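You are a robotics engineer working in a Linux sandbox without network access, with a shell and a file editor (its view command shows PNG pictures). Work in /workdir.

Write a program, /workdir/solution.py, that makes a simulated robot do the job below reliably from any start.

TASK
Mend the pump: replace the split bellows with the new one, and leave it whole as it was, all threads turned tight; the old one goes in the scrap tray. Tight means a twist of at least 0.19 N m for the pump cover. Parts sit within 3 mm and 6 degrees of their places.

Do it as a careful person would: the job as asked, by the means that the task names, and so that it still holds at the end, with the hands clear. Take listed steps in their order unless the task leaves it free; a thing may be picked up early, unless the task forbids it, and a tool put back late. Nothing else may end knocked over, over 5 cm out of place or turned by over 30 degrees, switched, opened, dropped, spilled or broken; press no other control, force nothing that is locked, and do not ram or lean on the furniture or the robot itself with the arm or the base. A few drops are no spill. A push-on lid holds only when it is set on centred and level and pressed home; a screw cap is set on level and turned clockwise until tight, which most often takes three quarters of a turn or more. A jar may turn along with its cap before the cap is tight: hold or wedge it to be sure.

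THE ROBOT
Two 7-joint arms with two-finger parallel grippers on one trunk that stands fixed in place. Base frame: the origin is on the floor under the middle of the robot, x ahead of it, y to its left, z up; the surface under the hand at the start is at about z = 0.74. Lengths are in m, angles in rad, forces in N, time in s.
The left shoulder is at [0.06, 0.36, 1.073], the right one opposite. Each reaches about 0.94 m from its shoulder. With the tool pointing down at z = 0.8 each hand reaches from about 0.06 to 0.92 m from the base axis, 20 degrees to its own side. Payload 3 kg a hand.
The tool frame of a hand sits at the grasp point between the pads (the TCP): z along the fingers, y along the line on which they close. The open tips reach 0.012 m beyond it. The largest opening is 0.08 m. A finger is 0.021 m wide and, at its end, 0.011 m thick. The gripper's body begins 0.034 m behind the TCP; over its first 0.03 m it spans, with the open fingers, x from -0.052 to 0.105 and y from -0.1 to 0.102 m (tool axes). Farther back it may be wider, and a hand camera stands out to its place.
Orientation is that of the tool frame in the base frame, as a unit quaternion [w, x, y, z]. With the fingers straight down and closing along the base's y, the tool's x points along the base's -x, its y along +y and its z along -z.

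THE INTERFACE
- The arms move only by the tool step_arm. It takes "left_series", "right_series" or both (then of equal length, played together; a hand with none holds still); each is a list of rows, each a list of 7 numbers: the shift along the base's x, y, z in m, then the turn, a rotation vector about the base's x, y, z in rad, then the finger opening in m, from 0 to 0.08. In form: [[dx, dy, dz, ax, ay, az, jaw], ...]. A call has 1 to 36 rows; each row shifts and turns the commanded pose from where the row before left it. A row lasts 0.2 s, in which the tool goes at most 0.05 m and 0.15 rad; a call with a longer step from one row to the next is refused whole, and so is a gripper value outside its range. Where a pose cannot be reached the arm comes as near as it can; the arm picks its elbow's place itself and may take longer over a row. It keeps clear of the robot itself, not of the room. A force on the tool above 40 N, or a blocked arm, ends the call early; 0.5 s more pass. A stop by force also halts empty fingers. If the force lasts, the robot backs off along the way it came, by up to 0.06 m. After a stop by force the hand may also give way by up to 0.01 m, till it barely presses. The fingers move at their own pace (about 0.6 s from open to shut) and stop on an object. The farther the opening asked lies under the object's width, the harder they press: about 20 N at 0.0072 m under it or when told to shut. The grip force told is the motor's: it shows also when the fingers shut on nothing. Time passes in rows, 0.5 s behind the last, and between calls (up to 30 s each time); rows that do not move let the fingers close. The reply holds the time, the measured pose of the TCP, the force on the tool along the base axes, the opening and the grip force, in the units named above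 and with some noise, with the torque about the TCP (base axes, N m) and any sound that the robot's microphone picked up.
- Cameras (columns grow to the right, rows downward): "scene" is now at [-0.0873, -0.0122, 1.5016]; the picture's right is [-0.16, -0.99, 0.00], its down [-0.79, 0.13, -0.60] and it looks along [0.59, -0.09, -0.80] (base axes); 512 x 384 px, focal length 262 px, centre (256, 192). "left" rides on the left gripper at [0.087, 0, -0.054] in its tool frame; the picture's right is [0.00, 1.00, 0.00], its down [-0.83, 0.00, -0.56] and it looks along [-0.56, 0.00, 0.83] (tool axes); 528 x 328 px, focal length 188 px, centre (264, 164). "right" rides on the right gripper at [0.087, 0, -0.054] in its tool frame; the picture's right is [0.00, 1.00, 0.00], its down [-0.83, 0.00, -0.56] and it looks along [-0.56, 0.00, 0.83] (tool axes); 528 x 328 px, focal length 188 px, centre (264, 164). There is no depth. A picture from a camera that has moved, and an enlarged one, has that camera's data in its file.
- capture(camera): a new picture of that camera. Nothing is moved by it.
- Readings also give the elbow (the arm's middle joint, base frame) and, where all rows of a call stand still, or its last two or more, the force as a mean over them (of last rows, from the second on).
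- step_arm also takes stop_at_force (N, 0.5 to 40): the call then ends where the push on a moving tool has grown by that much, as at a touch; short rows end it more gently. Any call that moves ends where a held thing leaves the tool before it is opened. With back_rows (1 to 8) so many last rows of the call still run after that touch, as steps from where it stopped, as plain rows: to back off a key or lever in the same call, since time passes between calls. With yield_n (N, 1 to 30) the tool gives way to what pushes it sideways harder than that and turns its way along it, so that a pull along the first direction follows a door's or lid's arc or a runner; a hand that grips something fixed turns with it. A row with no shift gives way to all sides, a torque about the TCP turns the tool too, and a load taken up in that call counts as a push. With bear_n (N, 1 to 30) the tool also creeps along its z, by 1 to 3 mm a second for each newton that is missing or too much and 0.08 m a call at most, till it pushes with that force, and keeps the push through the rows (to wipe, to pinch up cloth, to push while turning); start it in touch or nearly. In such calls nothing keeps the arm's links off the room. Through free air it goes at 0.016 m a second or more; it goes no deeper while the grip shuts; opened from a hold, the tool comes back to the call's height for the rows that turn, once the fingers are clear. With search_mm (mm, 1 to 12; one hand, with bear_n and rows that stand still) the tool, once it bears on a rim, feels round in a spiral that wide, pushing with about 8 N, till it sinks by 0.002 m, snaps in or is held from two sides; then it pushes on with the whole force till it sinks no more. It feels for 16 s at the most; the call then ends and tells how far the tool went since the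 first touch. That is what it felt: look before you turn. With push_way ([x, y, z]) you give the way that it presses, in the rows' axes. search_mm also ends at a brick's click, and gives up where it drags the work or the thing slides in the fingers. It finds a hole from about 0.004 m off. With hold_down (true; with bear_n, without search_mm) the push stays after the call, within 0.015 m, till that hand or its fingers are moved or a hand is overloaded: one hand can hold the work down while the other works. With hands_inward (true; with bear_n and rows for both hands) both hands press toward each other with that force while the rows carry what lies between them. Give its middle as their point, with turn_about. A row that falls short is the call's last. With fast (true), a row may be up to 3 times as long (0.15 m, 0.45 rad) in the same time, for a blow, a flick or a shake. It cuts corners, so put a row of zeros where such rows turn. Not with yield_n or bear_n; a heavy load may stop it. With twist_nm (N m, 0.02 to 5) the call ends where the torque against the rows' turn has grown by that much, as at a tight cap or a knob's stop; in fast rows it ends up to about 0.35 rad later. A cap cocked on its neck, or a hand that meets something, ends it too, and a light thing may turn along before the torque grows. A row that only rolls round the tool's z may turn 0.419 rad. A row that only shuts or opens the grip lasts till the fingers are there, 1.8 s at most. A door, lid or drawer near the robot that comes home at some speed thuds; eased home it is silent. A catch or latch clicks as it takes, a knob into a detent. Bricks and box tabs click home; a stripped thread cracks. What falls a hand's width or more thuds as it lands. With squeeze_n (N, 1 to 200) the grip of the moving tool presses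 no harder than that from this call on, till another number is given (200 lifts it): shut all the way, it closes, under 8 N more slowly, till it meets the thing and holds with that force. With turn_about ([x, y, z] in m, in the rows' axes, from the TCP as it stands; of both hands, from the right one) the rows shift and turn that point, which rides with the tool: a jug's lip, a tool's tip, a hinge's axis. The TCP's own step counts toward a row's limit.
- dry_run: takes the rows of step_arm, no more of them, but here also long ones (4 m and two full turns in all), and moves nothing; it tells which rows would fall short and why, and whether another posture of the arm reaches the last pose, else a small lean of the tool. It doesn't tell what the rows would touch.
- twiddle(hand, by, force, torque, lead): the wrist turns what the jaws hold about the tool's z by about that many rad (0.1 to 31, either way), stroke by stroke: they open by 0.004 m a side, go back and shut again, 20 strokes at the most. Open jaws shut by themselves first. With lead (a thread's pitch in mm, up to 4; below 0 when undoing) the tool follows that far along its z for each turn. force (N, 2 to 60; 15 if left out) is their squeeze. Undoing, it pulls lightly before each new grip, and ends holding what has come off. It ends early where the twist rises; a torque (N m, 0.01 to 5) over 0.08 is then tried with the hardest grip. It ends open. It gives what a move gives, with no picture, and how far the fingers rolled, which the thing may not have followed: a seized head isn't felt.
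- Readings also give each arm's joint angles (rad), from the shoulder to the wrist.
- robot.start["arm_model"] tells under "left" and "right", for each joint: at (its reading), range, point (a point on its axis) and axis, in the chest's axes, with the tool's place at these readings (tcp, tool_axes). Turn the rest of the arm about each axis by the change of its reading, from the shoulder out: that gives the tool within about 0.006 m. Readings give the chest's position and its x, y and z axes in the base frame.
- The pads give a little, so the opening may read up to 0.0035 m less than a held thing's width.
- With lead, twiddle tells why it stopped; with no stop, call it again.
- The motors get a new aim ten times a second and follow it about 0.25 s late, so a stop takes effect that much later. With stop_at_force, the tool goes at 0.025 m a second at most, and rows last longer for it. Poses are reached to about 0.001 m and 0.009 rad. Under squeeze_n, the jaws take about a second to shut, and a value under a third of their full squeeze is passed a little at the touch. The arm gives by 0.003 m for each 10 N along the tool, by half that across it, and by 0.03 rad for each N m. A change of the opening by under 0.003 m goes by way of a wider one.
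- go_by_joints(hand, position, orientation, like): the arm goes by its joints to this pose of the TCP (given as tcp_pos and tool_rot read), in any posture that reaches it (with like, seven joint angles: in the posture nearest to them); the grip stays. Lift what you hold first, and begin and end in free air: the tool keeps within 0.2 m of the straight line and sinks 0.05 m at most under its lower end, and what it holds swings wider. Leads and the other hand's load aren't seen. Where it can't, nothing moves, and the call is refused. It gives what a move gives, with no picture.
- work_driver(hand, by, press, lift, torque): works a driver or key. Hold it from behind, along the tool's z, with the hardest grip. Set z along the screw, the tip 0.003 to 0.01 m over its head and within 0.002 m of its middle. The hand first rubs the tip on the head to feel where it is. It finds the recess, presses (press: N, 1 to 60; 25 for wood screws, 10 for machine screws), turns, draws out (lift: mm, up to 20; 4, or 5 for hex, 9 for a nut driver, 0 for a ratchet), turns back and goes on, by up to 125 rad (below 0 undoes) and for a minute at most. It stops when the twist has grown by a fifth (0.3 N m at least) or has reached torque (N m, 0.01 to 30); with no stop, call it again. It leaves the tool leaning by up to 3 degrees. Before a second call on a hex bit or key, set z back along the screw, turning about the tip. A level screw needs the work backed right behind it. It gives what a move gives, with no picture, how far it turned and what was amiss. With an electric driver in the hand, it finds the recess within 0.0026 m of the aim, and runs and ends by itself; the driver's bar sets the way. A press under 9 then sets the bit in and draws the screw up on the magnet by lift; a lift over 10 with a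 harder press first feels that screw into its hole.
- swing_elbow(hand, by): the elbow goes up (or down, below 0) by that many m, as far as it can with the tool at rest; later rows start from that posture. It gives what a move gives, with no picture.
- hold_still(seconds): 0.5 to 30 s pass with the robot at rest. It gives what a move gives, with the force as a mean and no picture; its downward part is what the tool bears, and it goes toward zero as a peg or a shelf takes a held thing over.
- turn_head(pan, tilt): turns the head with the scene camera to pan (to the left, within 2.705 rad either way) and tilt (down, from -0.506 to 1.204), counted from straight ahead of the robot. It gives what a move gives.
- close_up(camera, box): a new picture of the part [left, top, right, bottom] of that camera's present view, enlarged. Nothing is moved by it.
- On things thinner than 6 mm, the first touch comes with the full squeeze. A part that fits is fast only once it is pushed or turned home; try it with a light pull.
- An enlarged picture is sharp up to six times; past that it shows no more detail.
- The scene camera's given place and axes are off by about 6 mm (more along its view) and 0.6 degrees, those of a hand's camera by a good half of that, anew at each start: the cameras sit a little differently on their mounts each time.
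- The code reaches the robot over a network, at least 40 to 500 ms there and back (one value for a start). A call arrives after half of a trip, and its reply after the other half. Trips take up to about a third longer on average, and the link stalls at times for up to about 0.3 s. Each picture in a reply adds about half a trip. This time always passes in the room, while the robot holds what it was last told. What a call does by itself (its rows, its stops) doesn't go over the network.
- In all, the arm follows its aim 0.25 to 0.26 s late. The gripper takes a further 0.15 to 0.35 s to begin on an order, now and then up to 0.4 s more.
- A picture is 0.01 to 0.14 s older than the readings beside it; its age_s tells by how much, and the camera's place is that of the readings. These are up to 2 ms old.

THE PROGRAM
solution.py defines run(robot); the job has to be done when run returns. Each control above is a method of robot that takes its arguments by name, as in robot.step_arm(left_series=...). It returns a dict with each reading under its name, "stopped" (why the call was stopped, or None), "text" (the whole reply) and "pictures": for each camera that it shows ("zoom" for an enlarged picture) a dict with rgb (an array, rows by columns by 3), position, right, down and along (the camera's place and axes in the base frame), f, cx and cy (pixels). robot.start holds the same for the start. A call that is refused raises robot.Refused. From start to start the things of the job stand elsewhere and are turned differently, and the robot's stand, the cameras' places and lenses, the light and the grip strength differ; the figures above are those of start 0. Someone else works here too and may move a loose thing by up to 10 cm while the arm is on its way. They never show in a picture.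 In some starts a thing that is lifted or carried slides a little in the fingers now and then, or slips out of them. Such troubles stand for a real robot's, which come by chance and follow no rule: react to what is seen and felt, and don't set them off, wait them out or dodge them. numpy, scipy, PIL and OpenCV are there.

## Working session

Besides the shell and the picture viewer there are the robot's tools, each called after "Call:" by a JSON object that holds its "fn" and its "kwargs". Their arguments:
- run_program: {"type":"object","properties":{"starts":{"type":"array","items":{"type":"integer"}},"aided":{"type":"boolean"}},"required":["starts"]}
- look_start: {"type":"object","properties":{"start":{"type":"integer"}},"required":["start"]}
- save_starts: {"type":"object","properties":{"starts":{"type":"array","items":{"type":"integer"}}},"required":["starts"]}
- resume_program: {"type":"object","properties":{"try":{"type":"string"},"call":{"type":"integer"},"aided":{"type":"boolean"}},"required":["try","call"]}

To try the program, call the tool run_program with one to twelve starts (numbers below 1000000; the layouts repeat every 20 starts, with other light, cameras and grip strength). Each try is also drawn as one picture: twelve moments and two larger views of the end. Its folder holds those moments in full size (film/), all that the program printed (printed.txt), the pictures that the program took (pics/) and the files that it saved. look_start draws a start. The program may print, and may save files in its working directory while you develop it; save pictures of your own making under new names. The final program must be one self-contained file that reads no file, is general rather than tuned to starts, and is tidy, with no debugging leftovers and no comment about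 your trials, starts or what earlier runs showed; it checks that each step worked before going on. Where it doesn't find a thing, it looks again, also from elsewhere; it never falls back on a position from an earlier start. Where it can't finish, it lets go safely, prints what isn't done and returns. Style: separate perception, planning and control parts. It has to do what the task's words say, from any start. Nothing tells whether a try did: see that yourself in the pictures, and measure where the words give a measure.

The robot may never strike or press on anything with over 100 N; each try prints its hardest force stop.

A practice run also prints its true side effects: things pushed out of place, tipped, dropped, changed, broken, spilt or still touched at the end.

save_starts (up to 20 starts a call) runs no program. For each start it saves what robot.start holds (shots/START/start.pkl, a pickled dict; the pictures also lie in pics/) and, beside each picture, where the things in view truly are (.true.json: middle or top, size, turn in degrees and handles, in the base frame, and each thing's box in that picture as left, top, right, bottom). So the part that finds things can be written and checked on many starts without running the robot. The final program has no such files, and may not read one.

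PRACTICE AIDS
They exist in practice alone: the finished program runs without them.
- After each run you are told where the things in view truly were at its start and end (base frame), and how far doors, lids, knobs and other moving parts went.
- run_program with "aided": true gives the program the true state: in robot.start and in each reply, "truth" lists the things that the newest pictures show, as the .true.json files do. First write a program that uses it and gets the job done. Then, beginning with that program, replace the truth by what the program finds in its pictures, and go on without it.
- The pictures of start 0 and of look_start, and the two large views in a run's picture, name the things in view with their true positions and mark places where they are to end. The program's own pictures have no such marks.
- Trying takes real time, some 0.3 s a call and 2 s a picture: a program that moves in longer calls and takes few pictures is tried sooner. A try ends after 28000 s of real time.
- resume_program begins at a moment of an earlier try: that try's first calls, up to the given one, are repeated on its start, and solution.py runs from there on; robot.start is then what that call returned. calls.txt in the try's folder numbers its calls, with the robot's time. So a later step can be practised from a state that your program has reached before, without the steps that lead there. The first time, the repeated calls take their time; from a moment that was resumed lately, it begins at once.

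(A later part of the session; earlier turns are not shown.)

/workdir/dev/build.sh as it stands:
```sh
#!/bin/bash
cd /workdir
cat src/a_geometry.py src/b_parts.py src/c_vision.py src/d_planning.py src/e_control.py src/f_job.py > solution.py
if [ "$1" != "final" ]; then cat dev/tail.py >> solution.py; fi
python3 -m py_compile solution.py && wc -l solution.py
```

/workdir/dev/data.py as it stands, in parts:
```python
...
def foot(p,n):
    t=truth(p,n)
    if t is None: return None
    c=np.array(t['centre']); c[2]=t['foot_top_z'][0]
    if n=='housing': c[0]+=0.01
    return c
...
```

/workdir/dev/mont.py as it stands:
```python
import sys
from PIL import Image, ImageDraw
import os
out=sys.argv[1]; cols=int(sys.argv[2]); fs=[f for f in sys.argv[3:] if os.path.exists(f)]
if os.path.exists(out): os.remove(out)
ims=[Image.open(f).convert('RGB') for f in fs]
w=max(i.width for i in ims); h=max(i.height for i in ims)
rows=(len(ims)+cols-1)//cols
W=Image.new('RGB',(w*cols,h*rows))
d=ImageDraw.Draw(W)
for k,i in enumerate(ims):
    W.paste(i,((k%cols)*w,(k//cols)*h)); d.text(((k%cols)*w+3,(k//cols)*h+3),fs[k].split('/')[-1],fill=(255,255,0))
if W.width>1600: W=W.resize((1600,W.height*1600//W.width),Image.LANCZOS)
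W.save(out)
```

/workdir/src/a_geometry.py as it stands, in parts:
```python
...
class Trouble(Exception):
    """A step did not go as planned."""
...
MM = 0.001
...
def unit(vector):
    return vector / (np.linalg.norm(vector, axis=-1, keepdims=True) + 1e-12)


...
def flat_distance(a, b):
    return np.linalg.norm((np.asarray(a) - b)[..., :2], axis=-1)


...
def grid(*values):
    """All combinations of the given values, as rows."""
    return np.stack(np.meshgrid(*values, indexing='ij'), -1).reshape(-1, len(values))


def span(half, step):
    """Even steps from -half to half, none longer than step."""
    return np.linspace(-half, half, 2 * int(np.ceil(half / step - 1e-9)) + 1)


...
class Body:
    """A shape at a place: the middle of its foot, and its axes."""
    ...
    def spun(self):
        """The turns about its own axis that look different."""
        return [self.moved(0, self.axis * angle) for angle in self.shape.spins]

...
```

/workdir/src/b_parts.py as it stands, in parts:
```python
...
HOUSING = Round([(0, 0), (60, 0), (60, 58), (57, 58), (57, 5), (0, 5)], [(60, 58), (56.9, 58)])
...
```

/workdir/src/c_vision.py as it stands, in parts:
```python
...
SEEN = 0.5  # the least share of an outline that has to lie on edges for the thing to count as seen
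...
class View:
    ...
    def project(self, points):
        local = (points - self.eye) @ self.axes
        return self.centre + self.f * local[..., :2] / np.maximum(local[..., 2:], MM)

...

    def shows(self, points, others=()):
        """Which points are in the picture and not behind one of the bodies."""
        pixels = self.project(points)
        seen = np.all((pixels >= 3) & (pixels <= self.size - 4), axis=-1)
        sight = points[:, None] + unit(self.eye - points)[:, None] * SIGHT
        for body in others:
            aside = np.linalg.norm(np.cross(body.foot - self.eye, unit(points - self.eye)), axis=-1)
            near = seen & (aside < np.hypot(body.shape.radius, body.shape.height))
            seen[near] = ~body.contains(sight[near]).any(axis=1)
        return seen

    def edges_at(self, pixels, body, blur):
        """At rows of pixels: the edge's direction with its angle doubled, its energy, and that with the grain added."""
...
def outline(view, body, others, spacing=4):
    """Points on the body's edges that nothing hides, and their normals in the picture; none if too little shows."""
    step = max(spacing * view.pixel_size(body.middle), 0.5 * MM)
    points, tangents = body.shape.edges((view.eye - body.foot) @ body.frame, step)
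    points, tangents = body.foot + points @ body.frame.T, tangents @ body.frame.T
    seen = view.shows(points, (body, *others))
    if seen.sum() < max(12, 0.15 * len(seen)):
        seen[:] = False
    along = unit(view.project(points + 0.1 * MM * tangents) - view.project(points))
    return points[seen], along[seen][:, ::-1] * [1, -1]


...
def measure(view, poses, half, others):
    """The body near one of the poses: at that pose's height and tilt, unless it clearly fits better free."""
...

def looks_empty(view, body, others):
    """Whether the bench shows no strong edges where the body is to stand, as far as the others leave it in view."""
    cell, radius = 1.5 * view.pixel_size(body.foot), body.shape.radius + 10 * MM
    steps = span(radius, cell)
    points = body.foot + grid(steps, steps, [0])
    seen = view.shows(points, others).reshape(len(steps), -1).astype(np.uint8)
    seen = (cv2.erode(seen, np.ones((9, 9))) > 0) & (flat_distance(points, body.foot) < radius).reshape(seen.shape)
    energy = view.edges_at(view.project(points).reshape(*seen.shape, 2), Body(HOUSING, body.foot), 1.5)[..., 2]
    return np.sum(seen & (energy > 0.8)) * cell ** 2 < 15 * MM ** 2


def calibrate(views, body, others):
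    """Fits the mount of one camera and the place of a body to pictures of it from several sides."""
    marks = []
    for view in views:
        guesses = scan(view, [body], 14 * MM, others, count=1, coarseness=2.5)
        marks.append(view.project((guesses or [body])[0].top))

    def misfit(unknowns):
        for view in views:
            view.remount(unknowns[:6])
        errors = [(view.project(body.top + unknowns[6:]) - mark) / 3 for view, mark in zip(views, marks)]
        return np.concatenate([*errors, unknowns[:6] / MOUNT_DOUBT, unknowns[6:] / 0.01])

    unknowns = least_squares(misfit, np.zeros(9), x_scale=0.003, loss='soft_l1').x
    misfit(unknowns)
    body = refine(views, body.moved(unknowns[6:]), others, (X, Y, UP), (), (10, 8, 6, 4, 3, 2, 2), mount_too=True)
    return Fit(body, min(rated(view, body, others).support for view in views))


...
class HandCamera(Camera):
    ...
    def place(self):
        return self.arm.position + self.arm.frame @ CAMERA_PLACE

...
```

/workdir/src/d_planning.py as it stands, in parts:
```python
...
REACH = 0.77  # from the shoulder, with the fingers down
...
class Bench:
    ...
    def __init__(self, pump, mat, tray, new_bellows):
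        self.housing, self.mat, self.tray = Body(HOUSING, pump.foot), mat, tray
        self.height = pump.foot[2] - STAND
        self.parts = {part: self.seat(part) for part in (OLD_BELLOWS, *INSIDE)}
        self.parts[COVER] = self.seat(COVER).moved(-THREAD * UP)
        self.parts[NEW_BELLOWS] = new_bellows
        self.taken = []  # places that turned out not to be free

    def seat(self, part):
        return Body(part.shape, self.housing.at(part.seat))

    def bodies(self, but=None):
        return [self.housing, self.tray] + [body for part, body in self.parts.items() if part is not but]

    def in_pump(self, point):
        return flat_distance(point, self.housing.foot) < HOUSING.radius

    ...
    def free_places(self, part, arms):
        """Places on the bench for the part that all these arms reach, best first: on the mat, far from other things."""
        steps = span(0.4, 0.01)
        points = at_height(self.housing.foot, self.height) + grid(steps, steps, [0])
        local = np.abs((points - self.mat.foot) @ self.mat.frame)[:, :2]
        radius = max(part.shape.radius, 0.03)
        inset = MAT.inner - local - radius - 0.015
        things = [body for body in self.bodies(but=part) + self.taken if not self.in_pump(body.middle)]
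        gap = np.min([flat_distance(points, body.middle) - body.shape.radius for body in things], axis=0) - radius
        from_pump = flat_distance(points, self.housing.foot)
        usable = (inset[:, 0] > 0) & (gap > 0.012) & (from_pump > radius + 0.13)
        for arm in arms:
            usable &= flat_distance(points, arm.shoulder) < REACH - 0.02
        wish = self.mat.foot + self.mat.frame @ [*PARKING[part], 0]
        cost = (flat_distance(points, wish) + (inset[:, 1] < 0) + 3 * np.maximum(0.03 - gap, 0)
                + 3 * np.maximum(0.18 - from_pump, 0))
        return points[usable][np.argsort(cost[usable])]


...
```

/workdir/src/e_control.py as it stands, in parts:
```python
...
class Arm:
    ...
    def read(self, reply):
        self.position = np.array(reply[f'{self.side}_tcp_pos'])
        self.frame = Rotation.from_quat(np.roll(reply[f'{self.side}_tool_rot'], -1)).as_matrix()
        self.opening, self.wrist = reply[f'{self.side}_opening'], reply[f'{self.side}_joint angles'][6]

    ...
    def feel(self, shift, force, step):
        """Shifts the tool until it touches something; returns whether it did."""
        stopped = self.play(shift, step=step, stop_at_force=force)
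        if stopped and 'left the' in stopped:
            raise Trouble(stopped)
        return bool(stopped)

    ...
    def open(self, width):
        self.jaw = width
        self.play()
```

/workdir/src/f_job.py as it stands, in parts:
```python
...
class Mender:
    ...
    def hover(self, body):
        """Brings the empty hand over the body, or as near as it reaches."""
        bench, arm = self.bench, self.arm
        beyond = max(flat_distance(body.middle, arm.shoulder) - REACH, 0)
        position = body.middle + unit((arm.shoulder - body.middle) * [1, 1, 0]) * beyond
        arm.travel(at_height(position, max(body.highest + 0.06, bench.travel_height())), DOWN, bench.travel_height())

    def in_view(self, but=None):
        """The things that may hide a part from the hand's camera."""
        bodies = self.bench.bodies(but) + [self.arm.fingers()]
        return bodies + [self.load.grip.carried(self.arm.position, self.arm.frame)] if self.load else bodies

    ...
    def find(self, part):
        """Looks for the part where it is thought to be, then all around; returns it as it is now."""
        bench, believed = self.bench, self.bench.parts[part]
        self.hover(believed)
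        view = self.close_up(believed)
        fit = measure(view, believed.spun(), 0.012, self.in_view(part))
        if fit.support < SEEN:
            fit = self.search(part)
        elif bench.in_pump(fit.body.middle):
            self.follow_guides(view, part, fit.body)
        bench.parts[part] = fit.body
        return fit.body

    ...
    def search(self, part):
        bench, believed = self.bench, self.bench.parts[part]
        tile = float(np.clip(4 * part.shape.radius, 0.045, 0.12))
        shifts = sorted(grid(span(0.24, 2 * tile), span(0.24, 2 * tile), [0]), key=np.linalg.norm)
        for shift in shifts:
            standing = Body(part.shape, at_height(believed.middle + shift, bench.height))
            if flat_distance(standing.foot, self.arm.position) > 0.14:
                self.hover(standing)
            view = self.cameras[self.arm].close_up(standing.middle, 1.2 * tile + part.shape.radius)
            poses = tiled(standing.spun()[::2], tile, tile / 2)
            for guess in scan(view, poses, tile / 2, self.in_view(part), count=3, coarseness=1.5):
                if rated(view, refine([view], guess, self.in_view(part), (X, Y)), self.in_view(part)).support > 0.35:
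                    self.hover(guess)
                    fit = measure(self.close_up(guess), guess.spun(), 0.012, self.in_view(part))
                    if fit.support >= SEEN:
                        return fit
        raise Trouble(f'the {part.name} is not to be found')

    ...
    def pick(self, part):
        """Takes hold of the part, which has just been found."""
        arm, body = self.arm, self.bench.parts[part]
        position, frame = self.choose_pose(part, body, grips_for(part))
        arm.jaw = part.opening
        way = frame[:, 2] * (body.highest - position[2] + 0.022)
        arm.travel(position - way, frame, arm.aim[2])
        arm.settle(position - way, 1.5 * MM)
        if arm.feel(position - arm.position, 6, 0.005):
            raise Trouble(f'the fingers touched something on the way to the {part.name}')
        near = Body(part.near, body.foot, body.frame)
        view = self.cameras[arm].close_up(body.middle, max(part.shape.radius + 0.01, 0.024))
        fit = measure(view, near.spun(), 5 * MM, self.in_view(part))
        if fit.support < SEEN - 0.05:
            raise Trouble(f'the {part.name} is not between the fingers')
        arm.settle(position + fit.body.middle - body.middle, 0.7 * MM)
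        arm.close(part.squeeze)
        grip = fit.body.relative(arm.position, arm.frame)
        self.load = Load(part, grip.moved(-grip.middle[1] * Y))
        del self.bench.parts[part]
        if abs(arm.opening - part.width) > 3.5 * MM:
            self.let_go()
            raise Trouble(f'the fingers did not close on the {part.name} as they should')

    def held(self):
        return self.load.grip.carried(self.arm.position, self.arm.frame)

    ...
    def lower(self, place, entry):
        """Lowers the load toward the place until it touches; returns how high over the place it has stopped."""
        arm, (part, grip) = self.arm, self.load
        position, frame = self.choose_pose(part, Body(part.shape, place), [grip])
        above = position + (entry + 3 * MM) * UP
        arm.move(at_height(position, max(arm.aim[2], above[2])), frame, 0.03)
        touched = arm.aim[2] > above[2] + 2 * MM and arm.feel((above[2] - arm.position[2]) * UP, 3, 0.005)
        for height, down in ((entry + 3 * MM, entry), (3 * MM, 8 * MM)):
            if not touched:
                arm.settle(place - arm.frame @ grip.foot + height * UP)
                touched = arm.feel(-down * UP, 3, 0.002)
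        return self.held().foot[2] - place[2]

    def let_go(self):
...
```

View /workdir/m1.png

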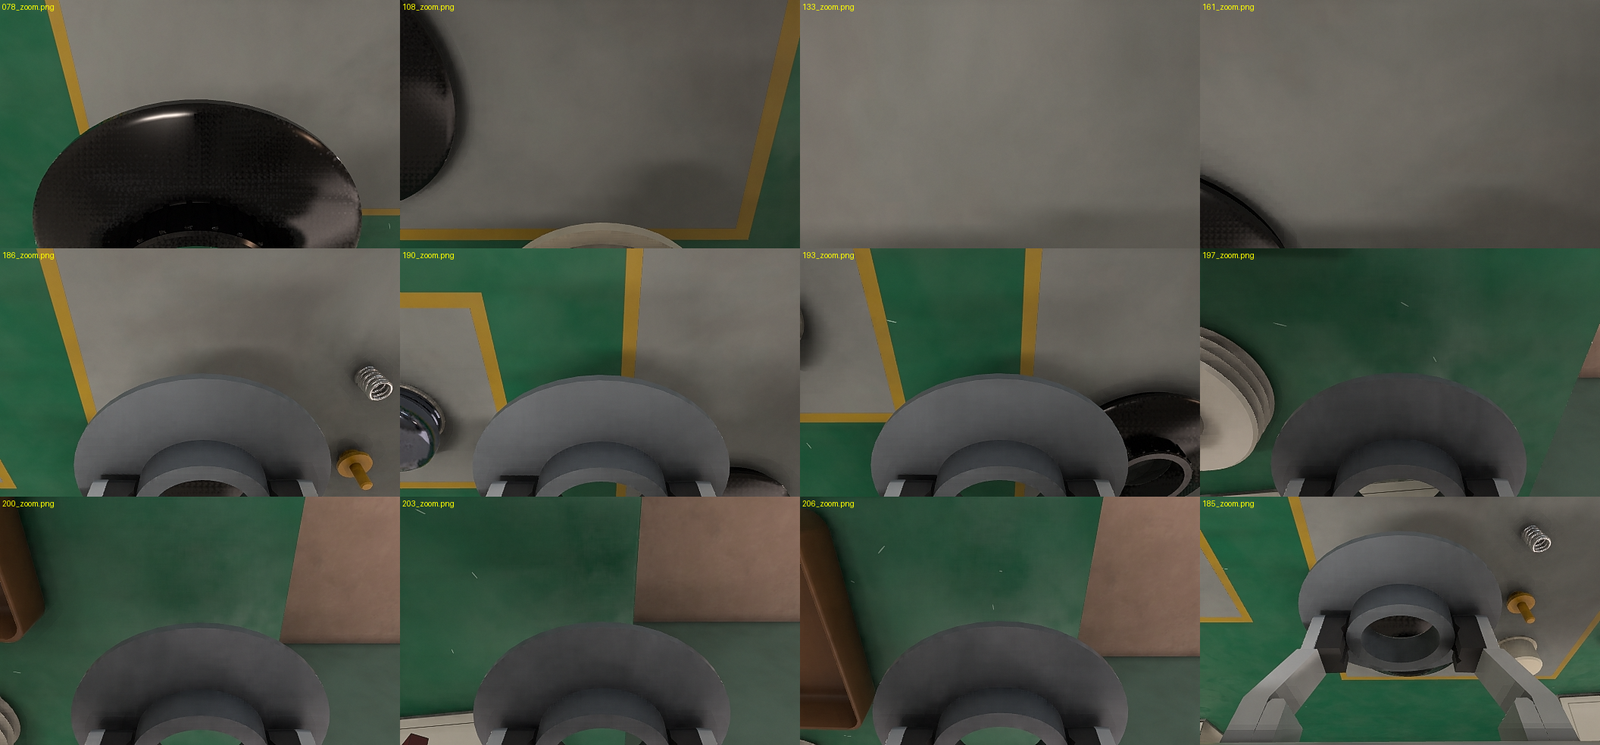

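```bash
cd /workdir && python3 - <<'EOF'
import re
p='src/c_vision.py'; s=open(p).read()
old=s[s.index("def looks_empty"):s.index("def calibrate(")]
new='''def looks_empty(view, body, others):
    """Whether the bench shows no strong edges where the body is to stand, as far as the others leave it in view."""
    cell, radius = 1 * MM, body.shape.radius + 8 * MM
    steps = span(radius + 10 * MM, cell)
    points = body.foot + grid(steps, steps, [0])
    seen = view.shows(points, others).reshape(len(steps), -1).astype(np.uint8)
    seen = (cv2.erode(seen, np.ones((21, 21))) > 0) & (flat_distance(points, body.foot) < radius).reshape(seen.shape)
    energy = view.edges_at(view.project(points).reshape(*seen.shape, 2), Body(HOUSING, body.foot), 1.5)[..., 2]
    return np.sum(seen & (energy > 0.8)) * cell ** 2 < 15 * MM ** 2


'''
s=s.replace(old,new); open(p,'w').write(s)
p='src/d_planning.py'; s=open(p).read()
old="""        usable = (inset[:, 0] > 0) & (gap > 0.012) & (from_pump > radius + 0.13)
"""
new="""        between = (points[:, 1] > self.mat.foot[1]) & (points[:, 1] < self.left_end)
        usable = (inset[:, 0] > 0) & ((inset[:, 1] > 0) | between) & (gap > 0.012) & (from_pump > radius + 0.13)
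"""
assert old in s
s=s.replace(old,new)
s=s.replace("""        self.taken = []""","""        self.left_end = max(tray.foot[1], new_bellows.foot[1])  # so far the bench is known to go
        self.taken = []""")
open(p,'w').write(s)
EOF
dev/build.sh
```

```text
1251 solution.py
```

Call:
{"fn": "run_program", "kwargs": {"starts": [0,1], "aided": true}}

```text
start 0: the program ran to its end; ended at 676 s after 432 calls; force stops 0; side effects: none; picture: runs/015_start0/film.png
truly, at the start (base frame, m): new bellows middle [0.561, -0.054, 0.763], turned -6.0 degrees; pump button middle [0.48, -0.22, 0.818], turned -90.0 degrees; pump cover middle [0.48, -0.22, 0.814], turned -90.0 degrees; scrap tray top [0.408, -0.026, 0.744], turned -92.0 degrees; leaflet middle [0.761, -0.082, 0.873], turned -83.0 degrees; scrap tray middle [0.408, -0.026, 0.755], turned -92.0 degrees; pump lid housing middle [0.47, -0.22, 0.779], turned -90.0 degrees
truly, at the end (base frame, m): new bellows middle [0.48, -0.221, 0.778], turned -6.0 degrees; pressure plate middle [0.479, -0.221, 0.792], turned -90.0 degrees; pump button middle [0.479, -0.222, 0.818], turned -89.0 degrees; pump cover middle [0.56, -0.52, 0.753], turned 66.0 degrees; split bellows middle [0.408, -0.026, 0.767], turned -90.0 degrees; scrap tray top [0.408, -0.026, 0.744], turned -92.0 degrees; pump lid housing middle [0.47, -0.22, 0.779], turned -90.0 degrees; spare stopper middle [0.45, -0.75, 0.755], turned 90.0 degrees
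truly, parts that move: cream spares box left inner wall turns from 90 (shut) to 0 (open) degrees: 0 at the start, 0 to 0 on the way, 0 at the end; cream spares box left wall top turns from 90 (shut) to 0 (open) degrees: 0 at the start, 0 to 0 on the way, 0 at the end; cream spares box left back ear turns from 90 (shut) to 0 (open) degrees: 0 at the start, 0 to 0 on the way, 0 at the end; cream spares box left outer wall turns from 90 (shut) to 0 (open) degrees: -0 at the start, -0 to -0 on the way, -0 at the end; cream spares box left lid wing turns from 90 (shut) to 0 (open) degrees: 0 at the start, 0 to 0 on the way, 0 at the end; cream spares box left front ear turns from 90 (shut) to 0 (open) degrees: -0 at the start, -0 to -0 on the way, -0 at the end
Once more: the fingers touched something on the way to the pressure plate.
Once more: the right arm does not reach [ 0.24  -0.221  0.871].
Once more: the right arm does not reach [ 0.24  -0.221  0.871].
Once more: the right arm does not reach [ 0.24  -0.221  0.871].
Once more: the right arm does not reach [ 0.24  -0.221  0.871].
Once more: the right arm does not reach [ 0.24  -0.221  0.871].
Once more: the right arm does not reach [ 0.24  -0.221  0.871].
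Once more: the right arm does not reach [ 0.24  -0.221  0.871].
Once more: the right arm does not reach [ 0.24  -0.221  0.871].
Gave up: the pump button did not get to its place (the right arm does not reach [ 0.24  -0.221  0.871]). Not done: put the pump button in; screw the cover on tight; make sure that the split bellows lies in the tray.

start 1: the program ran to its end; ended at 230 s after 106 calls; force stops 0; side effects: pump cover on the floor; picture: runs/015_start1/film.png
truly, at the start (base frame, m): new bellows middle [0.704, 0.146, 0.763], turned -143.0 degrees; pump button middle [0.58, -0.02, 0.818], turned -90.0 degrees; pump cover middle [0.58, -0.02, 0.814], turned -90.0 degrees; scrap tray top [0.484, 0.154, 0.744], turned -84.0 degrees; pump lid housing middle [0.57, -0.02, 0.779], turned -90.0 degrees; scrap tray middle [0.484, 0.154, 0.755], turned -84.0 degrees; leaflet middle [0.926, -0.002, 0.873], turned -84.0 degrees
truly, at the end (base frame, m): new bellows middle [0.704, 0.146, 0.763], turned -143.0 degrees; pressure plate middle [0.58, -0.02, 0.792], turned -90.0 degrees; pump button middle [0.58, -0.02, 0.818], turned -90.0 degrees; pump cover middle [0.3, 0.259, 0.013], turned 68.0 degrees; scrap tray top [0.484, 0.154, 0.744], turned -84.0 degrees; spare stopper middle [0.55, -0.55, 0.755], turned 90.0 degrees; cream spares box left inner wall middle [0.557, -0.672, 0.741], turned to 0.0 degrees (shut 90.0, open 0.0); cream spares box left wall top middle [0.557, -0.704, 0.741], turned to 0.0 degrees (shut 90.0, open 0.0); cream spares box left front ear middle [0.474, -0.747, 0.741], turned to -0.0 degrees (shut 90.0, open 0.0); cream spares box left outer wall middle [0.557, -0.737, 0.741], turned to -0.0 degrees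 (shut 90.0, open 0.0)
truly, parts that move: cream spares box left inner wall turns from 90 (shut) to 0 (open) degrees: 0 at the start, 0 to 0 on the way, 0 at the end; cream spares box left wall top turns from 90 (shut) to 0 (open) degrees: 0 at the start, 0 to 0 on the way, 0 at the end; cream spares box left front ear turns from 90 (shut) to 0 (open) degrees: -0 at the start, -0 to -0 on the way, -0 at the end; cream spares box left outer wall turns from 90 (shut) to 0 (open) degrees: -0 at the start, -0 to -0 on the way, -0 at the end
Once more: the right arm does not reach [0.06  0.26  0.865].
Once more: the right arm does not reach [0.06  0.26  0.865].
Once more: the right arm does not reach [0.06  0.26  0.865].
Once more: the right arm does not reach [0.06  0.26  0.865].
Once more: the right arm does not reach [0.06  0.26  0.865].
Once more: the right arm does not reach [0.06  0.26  0.865].
Once more: the right arm does not reach [0.06  0.26  0.865].
Once more: the right arm does not reach [0.06  0.26  0.865].
Gave up: the pump cover did not get to its place (the right arm does not reach [0.06  0.26  0.865]). Not done: take the pump cover off; take the pump button off; take the valve spring off; take the vent valve off; take the pressure plate off; put the split bellows in the scrap tray; put the new bellows in; put the pressure plate in; put the vent valve in; put the valve spring in; put the pump button in; screw the cover on tight; make sure that the split bellows lies in the tray.
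```

```bash
cd /workdir/runs/ && sed -n '/TAKE_OFF pressure plate/,$p' 015_start0/log.txt | cut -c1-230 | head -170
```

```text
[144 229] TAKE_OFF pressure plate right
[144 229] FIND pressure plate right
[146 232]    measure (0.4793 -0.2204 0.7851 tilt 0.0) sup 0.91 d [-0.5 -0.4  0. ] 0.7s
[146 232]    -> find ([0.4793, -0.2204, 0.7921], ('truth', [0.479, -0.22, 0.792], 0))
[146 232] PICK pressure plate right
[149 236]    step [0.4793, -0.2214, 0.8033] F [-0.1, -0.1, 0.0] T [0.01, -0.03, 0.01] op 0.0647 stopped in row 4 (right hand): the force on the tool changed by as much as was asked; the commanded pose now lies on the row's line, a
[149 236]   TROUBLE in pick the fingers touched something on the way to the pressure plate
[149 236] RECOVER right
[151 238] FIND pressure plate right
[153 239]    measure (0.4796 -0.2206 0.7851 tilt 0.0) sup 0.92 d [ 0.3 -0.2  0. ] 0.8s
[153 239]    -> find ([0.4796, -0.2206, 0.7921], ('truth', [0.479, -0.221, 0.792], 0))
[153 239] PICK pressure plate right
[156 243]    measure (0.4799 -0.2203 0.7851 tilt 0.0) sup 0.84 d [0.4 0.3 0. ] 0.6s
[157 246]    -> pick ('op', 0.0451, 'grip', '(-0.0002 0.0000 0.0174 tilt 180.0)', 'yaw', [0.0, 0.0, -0.0])
[157 246] PARK right
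[159 247]    measure_held (0.4789 -0.2211 0.8226 tilt 0.1) sup 0.70 slide [-0.2  0.5  0.4] 0.4s
[161 250]    measure_held (0.4208 -0.5323 0.8203 tilt 0.0) sup 0.77 slide [ 0.2 -0.3 -0.5] 0.5s
[162 250]    looks_empty True (0.4198 -0.5300 0.7401 tilt 0.0) 0.8s
[162 250] LOWER right
[169 262]    step [0.4195, -0.5302, 0.7573] F [0.7, 0.0, 0.2] T [0.01, -0.04, -0.02] op 0.0451 stopped in row 3 (right hand): the force on the tool changed by as much as was asked; the commanded pose now lies on the row's line, as
[169 262]    -> lower ('gap -0.2', 'off', [-0.1, 0.0])
[170 264] FIND pressure plate right
[172 265]    measure (0.4195 -0.5303 0.7399 tilt 0.0) sup 0.93 d [-0.2 -0.4  0. ] 0.4s
[172 265]    -> find ([0.4195, -0.5303, 0.7469], ('truth', [0.419, -0.53, 0.747], 0))
[172 265] SCRAP right
[172 265] FIND split bellows right
[174 268]    measure (0.4797 -0.2205 0.7551 tilt 0.0) sup 0.74 d [-0.1 -0.5  0. ] 2.0s
[174 268]    -> find ([0.4797, -0.2205, 0.7781], ('truth', [0.48, -0.221, 0.778], 0))
[174 268] PICK split bellows right
[177 274]    measure (0.4802 -0.2202 0.7551 tilt 0.0) sup 0.69 d [0.5 0.3 0. ] 0.9s
[178 277]    -> pick ('op', 0.0315, 'grip', '(-0.0007 0.0000 0.0443 tilt 179.7)', 'yaw', [-0.0, 0.0, -0.0])
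[180 278]    measure_held (0.4795 -0.2189 0.8219 tilt 0.0) sup 0.70 slide [-0.4  0.5  0.6] 1.0s
[182 282]    measure_held (0.4097 -0.0295 0.8207 tilt 0.0) sup 0.68 slide [-0.1 -0.  -0. ] 0.9s
[182 282] FIND_TRAY right
[183 282]    -> find_tray (0.4075 -0.0257 0.7401 tilt 0.0)
[183 282] LOWER right
[188 292]    step [0.4076, -0.0265, 0.7883] F [0.7, 0.5, -0.7] T [0.01, 0.0, 0.04] op 0.0315 stopped in row 3 (right hand): the force on the tool changed by as much as was asked; the commanded pose now lies on the row's line, as f
[188 292]    -> lower ('gap 0.5', 'off', [0.2, -0.3])
[189 293] FIND split bellows right
[191 294]    measure (0.4073 -0.0265 0.7446 tilt 0.0) sup 0.74 d [-0.3 -0.4  0. ] 1.7s
[191 294]    -> find ([0.4073, -0.0265, 0.7676], ('truth', [0.408, -0.026, 0.767], 0))
[191 294] FIND_TRAY right
[192 294]    -> find_tray (0.4075 -0.0259 0.7401 tilt 0.0)
[192 294] PUT_IN new bellows right
[192 294] FIND new bellows right
[194 298]    measure (0.5614 -0.0540 0.7409 tilt 0.2) sup 0.73 d [-1.8  0.7  0.7] 0.6s
[194 298]    -> find ([0.5614, -0.0539, 0.7639], ('truth', [0.561, -0.054, 0.763], 0))
[194 298] PICK new bellows right
[197 302]    measure (0.5611 -0.0536 0.7409 tilt 0.2) sup 0.72 d [-0.2  0.4  0. ] 0.6s
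[200 306]    -> pick ('op', 0.0306, 'grip', '(0.0001 0.0000 0.0451 tilt 179.8)', 'yaw', [-0.0, 0.0, -0.0])
[202 308]    measure_held (0.5606 -0.0535 0.8225 tilt 0.1) sup 0.72 slide [ 0.4  0.3 -0.1] 0.9s
[204 312]    measure_held (0.4815 -0.2192 0.8214 tilt 0.1) sup 0.73 slide [-0.2 -0.2 -0.7] 0.9s
[204 312] LOWER right
[210 322]    step [0.4801, -0.2202, 0.801] F [-0.5, 0.9, -0.5] T [0.0, -0.01, 0.0] op 0.0306 stopped in row 3 (right hand): the force on the tool changed by as much as was asked; the commanded pose now lies on the row's line, as f
[210 322]    -> lower ('gap -0.1', 'off', [0.1, -0.1])
[211 323] FIND new bellows right
[213 324]    measure (0.4803 -0.2202 0.7551 tilt 0.1) sup 0.73 d [ 0.3 -0.1  0. ] 1.1s
[213 324]    -> find ([0.4803, -0.2202, 0.7781], ('truth', [0.48, -0.22, 0.778], 0))
[213 324] PUT_IN pressure plate right
[213 324] FIND pressure plate right
[215 328]    measure (0.4197 -0.5303 0.7399 tilt 0.0) sup 0.93 d [ 0.2 -0.   0. ] 0.4s
[215 328]    -> find ([0.4197, -0.5303, 0.7469], ('truth', [0.419, -0.53, 0.747], 0))
[215 328] PICK pressure plate right
[219 332]    measure (0.4202 -0.5296 0.7399 tilt 0.0) sup 0.76 d [0.5 0.7 0. ] 0.4s
[222 336]    -> pick ('op', 0.0451, 'grip', '(-0.0004 0.0000 0.0174 tilt 179.7)', 'yaw', [-0.0, 0.0, -0.0])
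[224 338]    measure_held (0.4202 -0.5305 0.8224 tilt 0.0) sup 0.78 slide [-0.6  0.6  0.2] 0.4s
[226 342]    measure_held (0.4806 -0.2196 0.8216 tilt 0.0) sup 0.71 slide [-0.  -0.3  0.3] 0.4s
[226 342] LOWER right
[230 349]    step [0.4803, -0.2209, 0.8025] F [-0.8, -0.6, -0.5] T [0.01, -0.01, 0.02] op 0.0451 stopped in row 4 (right hand): the force on the tool changed by as much as was asked; the commanded pose now lies on the row's line, 
[230 349]    -> lower ('gap 0.5', 'off', [-0.3, -0.4])
[231 350] FIND pressure plate right
[233 351]    measure (0.4801 -0.2207 0.7856 tilt 0.0) sup 0.93 d [ 0.1 -0.1  0. ] 0.8s
[233 351]    measure (0.4805 -0.2202 0.7551 tilt 0.1) sup 0.64 d [0.2 0.  0. ] 0.6s
[233 351]    -> find ([0.4801, -0.2207, 0.7926], ('truth', [0.48, -0.221, 0.792], 0))
[233 351] PUT_IN vent valve right
[233 351] FIND vent valve right
[235 355]    measure (0.4904 -0.4204 0.7401 tilt 0.0) sup 0.84 d [-0.1  0.1  0. ] 0.6s
[235 355]    -> find ([0.4904, -0.4204, 0.7546], ('truth', [0.49, -0.42, 0.754], 0))
[235 355] PICK vent valve right
[238 358]    measure (0.4908 -0.4201 0.7401 tilt 0.0) sup 0.79 d [0.5 0.3 0. ] 0.8s
[239 361]    -> pick ('op', 0.0073, 'grip', '(-0.0004 0.0000 0.0265 tilt 179.9)', 'yaw', [-0.0, 0.0, -0.0])
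[241 363]    measure_held (0.4913 -0.4195 0.8220 tilt 0.0) sup 0.68 slide [0.2 0.8 0.5] 0.4s
[243 366]    measure_held (0.4802 -0.2210 0.8222 tilt 0.0) sup 0.68 slide [-0.4 -0.7 -0.1] 0.4s
[243 366] LOWER right
[248 373]    step [0.4798, -0.2206, 0.8198] F [-0.2, 0.2, 0.1] T [0.02, -0.01, -0.02] op 0.0073 stopped in row 3 (right hand): the force on the tool changed by as much as was asked; the commanded pose now lies on the row's line, a
[248 373]    -> lower ('gap 0.5', 'off', [-0.4, -0.5])
[249 374] FIND vent valve right
[251 376]    measure (0.4794 -0.2203 0.7937 tilt 0.0) sup 0.83 d [-0.6  0.3  0. ] 0.8s
[251 376]    -> find ([0.4794, -0.2203, 0.8082], ('truth', [0.48, -0.221, 0.807], 0))
[251 376] PUT_IN valve spring right
[251 376] FIND valve spring right
[253 378]    measure (0.4196 -0.4309 0.7401 tilt 0.2) sup 0.79 d [-0.2 -0.3  0. ] 1.1s
[253 378]    -> find ([0.4196, -0.431, 0.7501], ('truth', [0.42, -0.431, 0.75], 0))
[253 378] PICK valve spring right
[254 378] DRY every row is in reach
[258 385]    measure (0.4197 -0.4307 0.7401 tilt 0.2) sup 0.62 d [0.1 0.2 0. ] 2.2s
[260 390]    -> pick ('op', 0.0138, 'grip', '(-0.0004 -0.0000 0.0153 tilt 179.8)', 'yaw', [0.0, 0.01, 0.99])
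[262 393]    measure_held (0.4206 -0.4292 0.8376 tilt 1.7) sup 0.53 slide [ 0.4  1.7 -0.7] 5.5s
[264 400]    measure_held (0.4809 -0.2206 0.8367 tilt 0.1) sup 0.58 slide [-0.7 -0.2  0.3] 0.6s
[264 400] LOWER right
[274 413]    step [0.4779, -0.2205, 0.8187] F [0.3, 0.4, 0.3] T [0.06, 0.01, -0.02] op 0.0138 stopped in row 4 (right hand): the force on the tool changed by as much as was asked; the commanded pose now lies on the row's line, as 
[274 413]    -> lower ('gap -1.1', 'off', [-0.1, 0.1])
[275 414] FIND valve spring right
[277 415]    measure (0.4789 -0.2199 0.8031 tilt 0.1) sup 0.72 d [-0.5  0.3  0. ] 1.3s
[277 415]    -> find ([0.4789, -0.2198, 0.8131], ('truth', [0.478, -0.22, 0.814], 0))
[277 415] PUT_IN pump button right
[277 415] FIND pump button right
[279 419]    measure (0.5800 -0.4002 0.7404 tilt 0.1) sup 0.76 d [-0.6 -0.9  0. ] 0.8s
[279 419]    -> find ([0.58, -0.4002, 0.7526], ('truth', [0.58, -0.4, 0.752], 0))
[279 419] PICK pump button right
[283 424]    measure (0.5805 -0.3993 0.7404 tilt 0.1) sup 0.76 d [0.6 0.9 0. ] 0.6s
[284 427]    -> pick ('op', 0.0434, 'grip', '(-0.0004 -0.0001 0.0181 tilt 179.6)', 'yaw', [0.01, 0.0, -0.0])
[286 429]    measure_held (0.5809 -0.3977 0.8377 tilt 0.1) sup 0.78 slide [0.3 0.5 0.3] 0.6s
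[288 432]    measure_held (0.4807 -0.2186 0.8366 tilt 0.0) sup 0.76 slide [ 0.3  0.3 -0.2] 0.6s
[288 432] LOWER right
[292 438]    step [0.4786, -0.222, 0.8347] F [-0.8, 0.8, 0.0] T [0.0, 0.01, 0.0] op 0.0434 stopped in row 9 (right hand): the force on the tool changed by as much as was asked; the commanded pose now lies on the row's line, as far
[292 438]    -> lower ('gap 10.6', 'off', [0.7, -1.3])
[293 439] FIND pump button right
[295 440]    measure (0.4714 -0.2214 0.8167 tilt 0.0) sup 0.40 d [-8.2 -0.2  0. ] 2.2s
[295 440] SEARCH pump button right
[309 467]    step [0.2739, -0.2111, 0.871] F [-0.3, -0.1, 0.6] T [0.0, -0.02, 0.0] op 0.0669 right hand out of reach, approached as far as the arm can: row 10 (row 10: joint 4 at its end (1 is at the shoulder); short by 0.035 m an
[309 467]   TROUBLE in search the right arm does not reach [ 0.24  -0.221  0.871]
[309 467]   TROUBLE in find the right arm does not reach [ 0.24  -0.221  0.871]
[309 467] RECOVER right
[310 468] FIND pump button right
[312 470]    measure (0.4708 -0.2216 0.8159 tilt 0.5) sup 0.46 d [-8.7 -0.4 -0.8] 2.2s
[312 470] SEARCH pump button right
[326 497]    step [0.273, -0.2096, 0.8717] F [-0.7, -1.0, 0.0] T [0.0, -0.03, 0.01] op 0.0669 right hand out of reach, approached as far as the arm can: row 10 (row 10: joint 4 at its end (1 is at the shoulder); short by 0.034 m a
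[326 497]   TROUBLE in search the right arm does not reach [ 0.24  -0.221  0.871]
[326 497]   TROUBLE in find the right arm does not reach [ 0.24  -0.221  0.871]
[326 497] RECOVER right
[327 498] FIND pump button right
[329 499]    measure (0.4707 -0.2217 0.8157 tilt 0.5) sup 0.46 d [-8.9 -0.5 -1. ] 1.3s
[329 499] SEARCH pump button right
[343 525]    step [0.2728, -0.2133, 0.8707] F [0.3, 0.0, -0.3] T [-0.03, 0.03, -0.01] op 0.0669 right hand out of reach, approached as far as the arm can: row 10 (row 10: joint 4 at its end (1 is at the shoulder); short by 0.034 m
[343 525]   TROUBLE in search the right arm does not reach [ 0.24  -0.221  0.871]
[343 525]   TROUBLE in find the right arm does not reach [ 0.24  -0.221  0.871]
[343 525] RECOVER right
[344 526] FIND pump button right
[346 528]    measure (0.4712 -0.2215 0.8167 tilt 0.0) sup 0.41 d [-8.5 -0.3  0. ] 1.4s
[346 528] SEARCH pump button right
[360 553]    step [0.2701, -0.2083, 0.8722] F [-1.3, 0.8, -0.5] T [0.01, -0.01, -0.02] op 0.0669 right hand out of reach, approached as far as the arm can: row 10 (row 10: joint 4 at its end (1 is at the shoulder); short by 0.034 
[360 553]   TROUBLE in search the right arm does not reach [ 0.24  -0.221  0.871]
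[360 553]   TROUBLE in find the right arm does not reach [ 0.24  -0.221  0.871]
[360 553] RECOVER right
[361 554] FIND pump button right
[363 556]    measure (0.4708 -0.2214 0.8167 tilt 0.0) sup 0.41 d [-8.8 -0.3  0. ] 1.5s
[363 556] SEARCH pump button right
[377 582]    step [0.27, -0.2081, 0.8714] F [0.6, 0.9, 0.0] T [-0.01, 0.0, 0.01] op 0.0669 right hand out of reach, approached as far as the arm can: row 10 (row 10: joint 4 at its end (1 is at the shoulder); short by 0.031 m and 
[377 582]   TROUBLE in search the right arm does not reach [ 0.24  -0.221  0.871]
[377 582]   TROUBLE in find the right arm does not reach [ 0.24  -0.221  0.871]
[377 582] RECOVER right
[378 583] FIND pump button right
[380 585]    measure (0.4708 -0.2222 0.8159 tilt 0.8) sup 0.46 d [-8.7 -0.9 -0.8] 1.4s
[380 585] SEARCH pump button right
[394 609]    step [0.2722, -0.2105, 0.8711] F [0.3, 0.5, -1.0] T [0.0, 0.03, -0.02] op 0.0669 right hand out of reach, approached as far as the arm can: row 10 (row 10: joint 4 at its end (1 is at the shoulder); short by 0.033 m a
[394 609]   TROUBLE in search the right arm does not reach [ 0.24  -0.221  0.871]
[394 609]   TROUBLE in find the right arm does not reach [ 0.24  -0.221  0.871]
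[394 609] RECOVER right
[395 610] FIND pump button right
[397 612]    measure (0.4709 -0.2221 0.8159 tilt 0.9) sup 0.45 d [-8.6 -0.8 -0.8] 1.9s
[397 612] SEARCH pump button right
[411 639]    step [0.2713, -0.2116, 0.8716] F [-0.1, -0.4, 0.4] T [0.0, 0.02, 0.01] op 0.0669 right hand out of reach, approached as far as the arm can: row 10 (row 10: joint 4 at its end (1 is at the shoulder); short by 0.034 m a
[411 639]   TROUBLE in search the right arm does not reach [ 0.24  -0.221  0.871]
[411 639]   TROUBLE in find the right arm does not reach [ 0.24  -0.221  0.871]
[411 639] RECOVER right
[412 640] FIND pump button right
[414 642]    measure (0.4713 -0.2215 0.8167 tilt 0.0) sup 0.41 d [-8.4 -0.3  0. ] 1.7s
[414 642] SEARCH pump button right
[428 670]    step [0.2715, -0.2106, 0.8696] F [-0.2, 0.8, -0.4] T [0.01, 0.0, 0.0] op 0.0669 right hand out of reach, approached as far as the arm can: row 10 (row 10: joint 4 at its end (1 is at the shoulder); short by 0.034 m an
```

```bash
cd /workdir/runs/ && cut -c1-230 015_start1/log.txt | head -60; cat 015_start1/calls.txt | sed -n 55,80p
```

```text
[0 0] SURVEY right
[5 7]    measure (0.5885 -0.0203 0.7598 tilt 0.8) sup 0.72 d [-7.7 -1.7  9.8] 0.3s
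[10 42]    measure (0.5735 -0.0155 0.7542 tilt 0.6) sup 0.78 d [-22.9   3.4   4.2] 0.4s
[21 64]    calibrate (0.5800 -0.0204 0.7497 tilt 0.0) sup 0.74 mount [-3.9  2.8  7.  -0.1 -0.3 -2.3] 1.0s
[21 64]    -> survey ['(0.5800 -0.0204 0.7497 tilt 0.0)', '(0.2319 0.3153 0.7397 tilt 0.0)', '(0.4790 0.1563 0.7397 tilt 0.0)', '(0.7080 0.1488 0.7397 tilt 0.0)']
[21 64] UNSCREW right
[23 67] STROKE right
[28 77]    -> stroke (2.68, None)
[29 79] STROKE right
[34 89]    -> stroke (2.68, None)
[35 91] STROKE right
[41 102]    -> stroke (2.69, None)
[42 104] FIND pump cover right
[44 107]    measure (0.5801 -0.0212 0.8057 tilt 0.0) sup 0.75 d [ 0.  -0.7  0. ] 0.8s
[44 107]    -> find ([0.5801, -0.0212, 0.819], ('truth', [0.58, -0.021, 0.819], 0))
[44 107] TAKE_OFF pump cover right
[44 107] FIND pump cover right
[46 110]    measure (0.5801 -0.0211 0.8057 tilt 0.0) sup 0.75 d [-0.   0.1  0. ] 0.6s
[46 110]    -> find ([0.5801, -0.0211, 0.819], ('truth', [0.58, -0.021, 0.819], 0))
[46 110] PICK pump cover right
[49 114]    measure (0.5798 -0.0211 0.8063 tilt 0.5) sup 0.69 d [-0.4  0.   0.6] 0.5s
[51 119]    -> pick ('op', 0.057, 'grip', '(0.0002 0.0000 0.0274 tilt 179.7)', 'yaw', [0.0, -0.0, -0.01])
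[51 119] PARK right
[53 120]    measure_held (0.5793 -0.0207 0.8455 tilt 0.5) sup 0.72 slide [ 0.1 -0.5  0.1] 0.6s
[55 125]    measure_held (0.3004 0.2592 0.8438 tilt 0.0) sup 0.70 slide [-0.3  1.4 -0.7] 0.4s
[56 125]    looks_empty True (0.3000 0.2596 0.7397 tilt 0.0) 1.4s
[56 125] LOWER right
[62 141]    -> lower ('gap -5.7', 'off', [-0.1, 0.0])
[63 142]    step [0.3004, 0.2586, 0.7622] F [-0.1, -0.6, 0.3] T [0.01, -0.03, 0.05] op 0.0801 heard: thud
[63 142] FIND pump cover right
[65 144]    measure (0.3061 0.2460 0.7340 tilt 0.0) sup 0.09 d [  6.2 -13.6   0. ] 1.2s
[65 144] SEARCH pump cover right
[67 151]    step [0.1805, 0.2603, 0.8663] F [-0.1, 0.0, 0.1] T [-0.03, -0.01, -0.01] op 0.0801 right hand out of reach, approached as far as the arm can: row 4 (row 4: the arm would meet the other arm; short by 0.042 m and 0.0 rad
[67 151]   TROUBLE in search the right arm does not reach [0.06  0.26  0.865]
[67 151]   TROUBLE in find the right arm does not reach [0.06  0.26  0.865]
[67 151] RECOVER right
[68 152] FIND pump cover right
[70 154]    measure (0.3022 0.2473 0.7340 tilt 0.0) sup 0.09 d [  2.3 -12.3   0. ] 1.0s
[70 154] SEARCH pump cover right
[72 161]    step [0.1779, 0.2586, 0.8616] F [0.5, 0.6, 0.4] T [0.0, 0.01, -0.02] op 0.0801 right hand out of reach, approached as far as the arm can: row 4 (row 4: the arm would meet the other arm; short by 0.037 m and 0.0 rad)
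[72 161]   TROUBLE in search the right arm does not reach [0.06  0.26  0.865]
[72 161]   TROUBLE in find the right arm does not reach [0.06  0.26  0.865]
[72 161] RECOVER right
[73 162] FIND pump cover right
[75 164]    measure (0.3018 0.2470 0.7340 tilt 0.0) sup 0.07 d [  1.9 -12.6   0. ] 1.2s
[75 164] SEARCH pump cover right
[77 171]    step [0.1783, 0.2596, 0.8634] F [0.3, 0.8, 0.4] T [0.02, -0.04, -0.03] op 0.0801 right hand out of reach, approached as far as the arm can: row 4 (row 4: the arm would meet the other arm; short by 0.038 m and 0.0 rad)
[77 171]   TROUBLE in search the right arm does not reach [0.06  0.26  0.865]
[77 171]   TROUBLE in find the right arm does not reach [0.06  0.26  0.865]
[77 171] RECOVER right
[78 172] FIND pump cover right
[80 174]    measure (0.3022 0.2477 0.7340 tilt 0.0) sup 0.09 d [  2.3 -11.9   0. ] 0.9s
[80 174] SEARCH pump cover right
[82 181]    step [0.179, 0.2618, 0.8674] F [0.5, -1.1, -0.2] T [0.0, -0.05, 0.0] op 0.0801 right hand out of reach, approached as far as the arm can: row 4 (row 4: the arm would meet the other arm; short by 0.039 m and 0.0 rad)
[82 181]   TROUBLE in search the right arm does not reach [0.06  0.26  0.865]
[82 181]   TROUBLE in find the right arm does not reach [0.06  0.26  0.865]
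[82 181] RECOVER right
[83 183] FIND pump cover right
[85 184]    measure (0.3063 0.2455 0.7340 tilt 0.0) sup 0.10 d [  6.4 -14.1   0. ] 1.2s
[85 184] SEARCH pump cover right
55 125.9 s close_up
56 127.0 s close_up
57 129.9 s step_arm
58 134.9 s step_arm
59 136.1 s step_arm
60 137.7 s step_arm
61 138.9 s step_arm
62 140.7 s step_arm
63 142.2 s step_arm
64 143.8 s step_arm
65 144.3 s close_up
66 146.2 s close_up
67 150.8 s step_arm
68 152.1 s step_arm
69 154.0 s step_arm
70 154.5 s close_up
71 156.3 s close_up
72 161.2 s step_arm
73 162.4 s step_arm
74 164.2 s step_arm
75 164.7 s close_up
76 166.6 s close_up
77 171.3 s step_arm
78 172.5 s step_arm
79 174.3 s step_arm
80 174.8 s close_up
```

```bash
cd /workdir/runs/015_start1/pics && ls *.png | head -14 | tr '\n' ' ' && python3 ../../../dev/mont.py /workdir/m1.png 3 $(ls *.png | sed -n 4,9p)
```

```text
000_left.png 000_right.png 000_scene.png 005_scene.png 006_zoom.png 007_zoom.png 009_zoom.png 011_zoom.png 015_zoom.png 017_zoom.png 020_zoom.png 022_zoom.png 025_zoom.png 027_zoom.png 
```

View /workdir/m1.png

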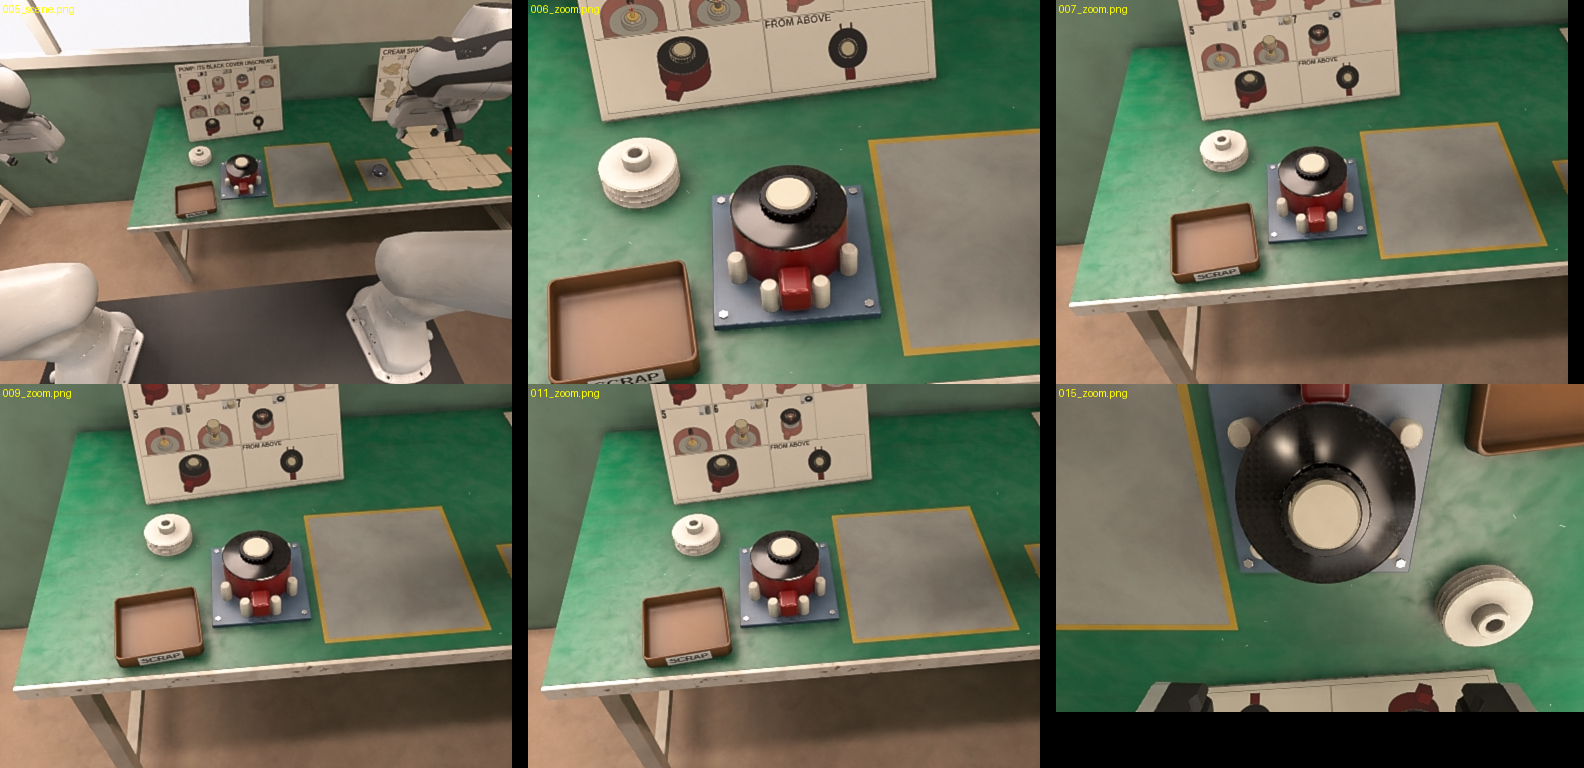

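```bash
cd /workdir && python3 - <<'EOF'
def sub(p, old, new, n=1):
    s=open(p).read(); assert s.count(old)>=1, (p, old); open(p,'w').write(s.replace(old,new))
V='src/c_vision.py'; J='src/f_job.py'; P='src/d_planning.py'; C='src/e_control.py'
sub(V,'''    def shows(self, points, others=()):
        """Which points are in the picture and not behind one of the bodies."""
        pixels = self.project(points)
        seen = np.all((pixels >= 3) & (pixels <= self.size - 4), axis=-1)
''','''    def frames(self, points):
        """Which points are within the picture."""
        pixels = self.project(points)
        return np.all((pixels >= 3) & (pixels <= self.size - 4), axis=-1)

    def shows(self, points, others):
        """Which points are within the picture and not behind one of the bodies."""
        seen = self.frames(points)
''')
sub(V,'''    if seen.sum() < max(12, 0.15 * len(seen)):''','''    if seen.sum() < max(12, 0.15 * len(seen)) or view.frames(points).mean() < 0.6:''')
sub(J,'''        fit = measure(view, believed.spun(), 0.012, self.in_view(part))
        if fit.support < SEEN:
            fit = self.search(part)''','''        fit = measure(view, believed.spun(), 0.012, self.in_view(part))
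        if fit.support < SEEN + 0.1 and bench.in_pump(believed.middle):
            seated = measure(view, bench.seat(part).spun(), 0.012, self.in_view(part))
            fit = max(fit, seated, key=lambda fit: fit.support)
        if fit.support < SEEN:
            fit = self.search(part)''')
sub(J,'''        return self.held().foot[2] - place[2]
''','''        if not touched:
            raise Trouble(f'there is nothing under the {part.name} where it should stand')
        return self.held().foot[2] - place[2]
''')
sub(J,'''        if arm.feel(position - arm.position, 6, 0.005):
''','''        if arm.feel(position - arm.position, 6, 0.005) and np.linalg.norm(position - arm.position) > 3 * MM:
''')
sub(J,'''        beyond = max(flat_distance(body.middle, arm.shoulder) - REACH, 0)
        position = body.middle + unit((arm.shoulder - body.middle) * [1, 1, 0]) * beyond
''','''        distance = np.clip(flat_distance(body.middle, arm.shoulder), 0.33, REACH)
        position = arm.shoulder + unit((body.middle - arm.shoulder) * [1, 1, 0]) * distance
''')
sub(J,'''            if flat_distance(standing.foot, self.arm.position) > 0.14:''','''            if abs(standing.foot[0] - bench.mat.foot[0]) > 0.2:
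                continue
            if flat_distance(standing.foot, self.arm.position) > 0.14:''')
EOF
dev/build.sh
```

```text
1262 solution.py
```

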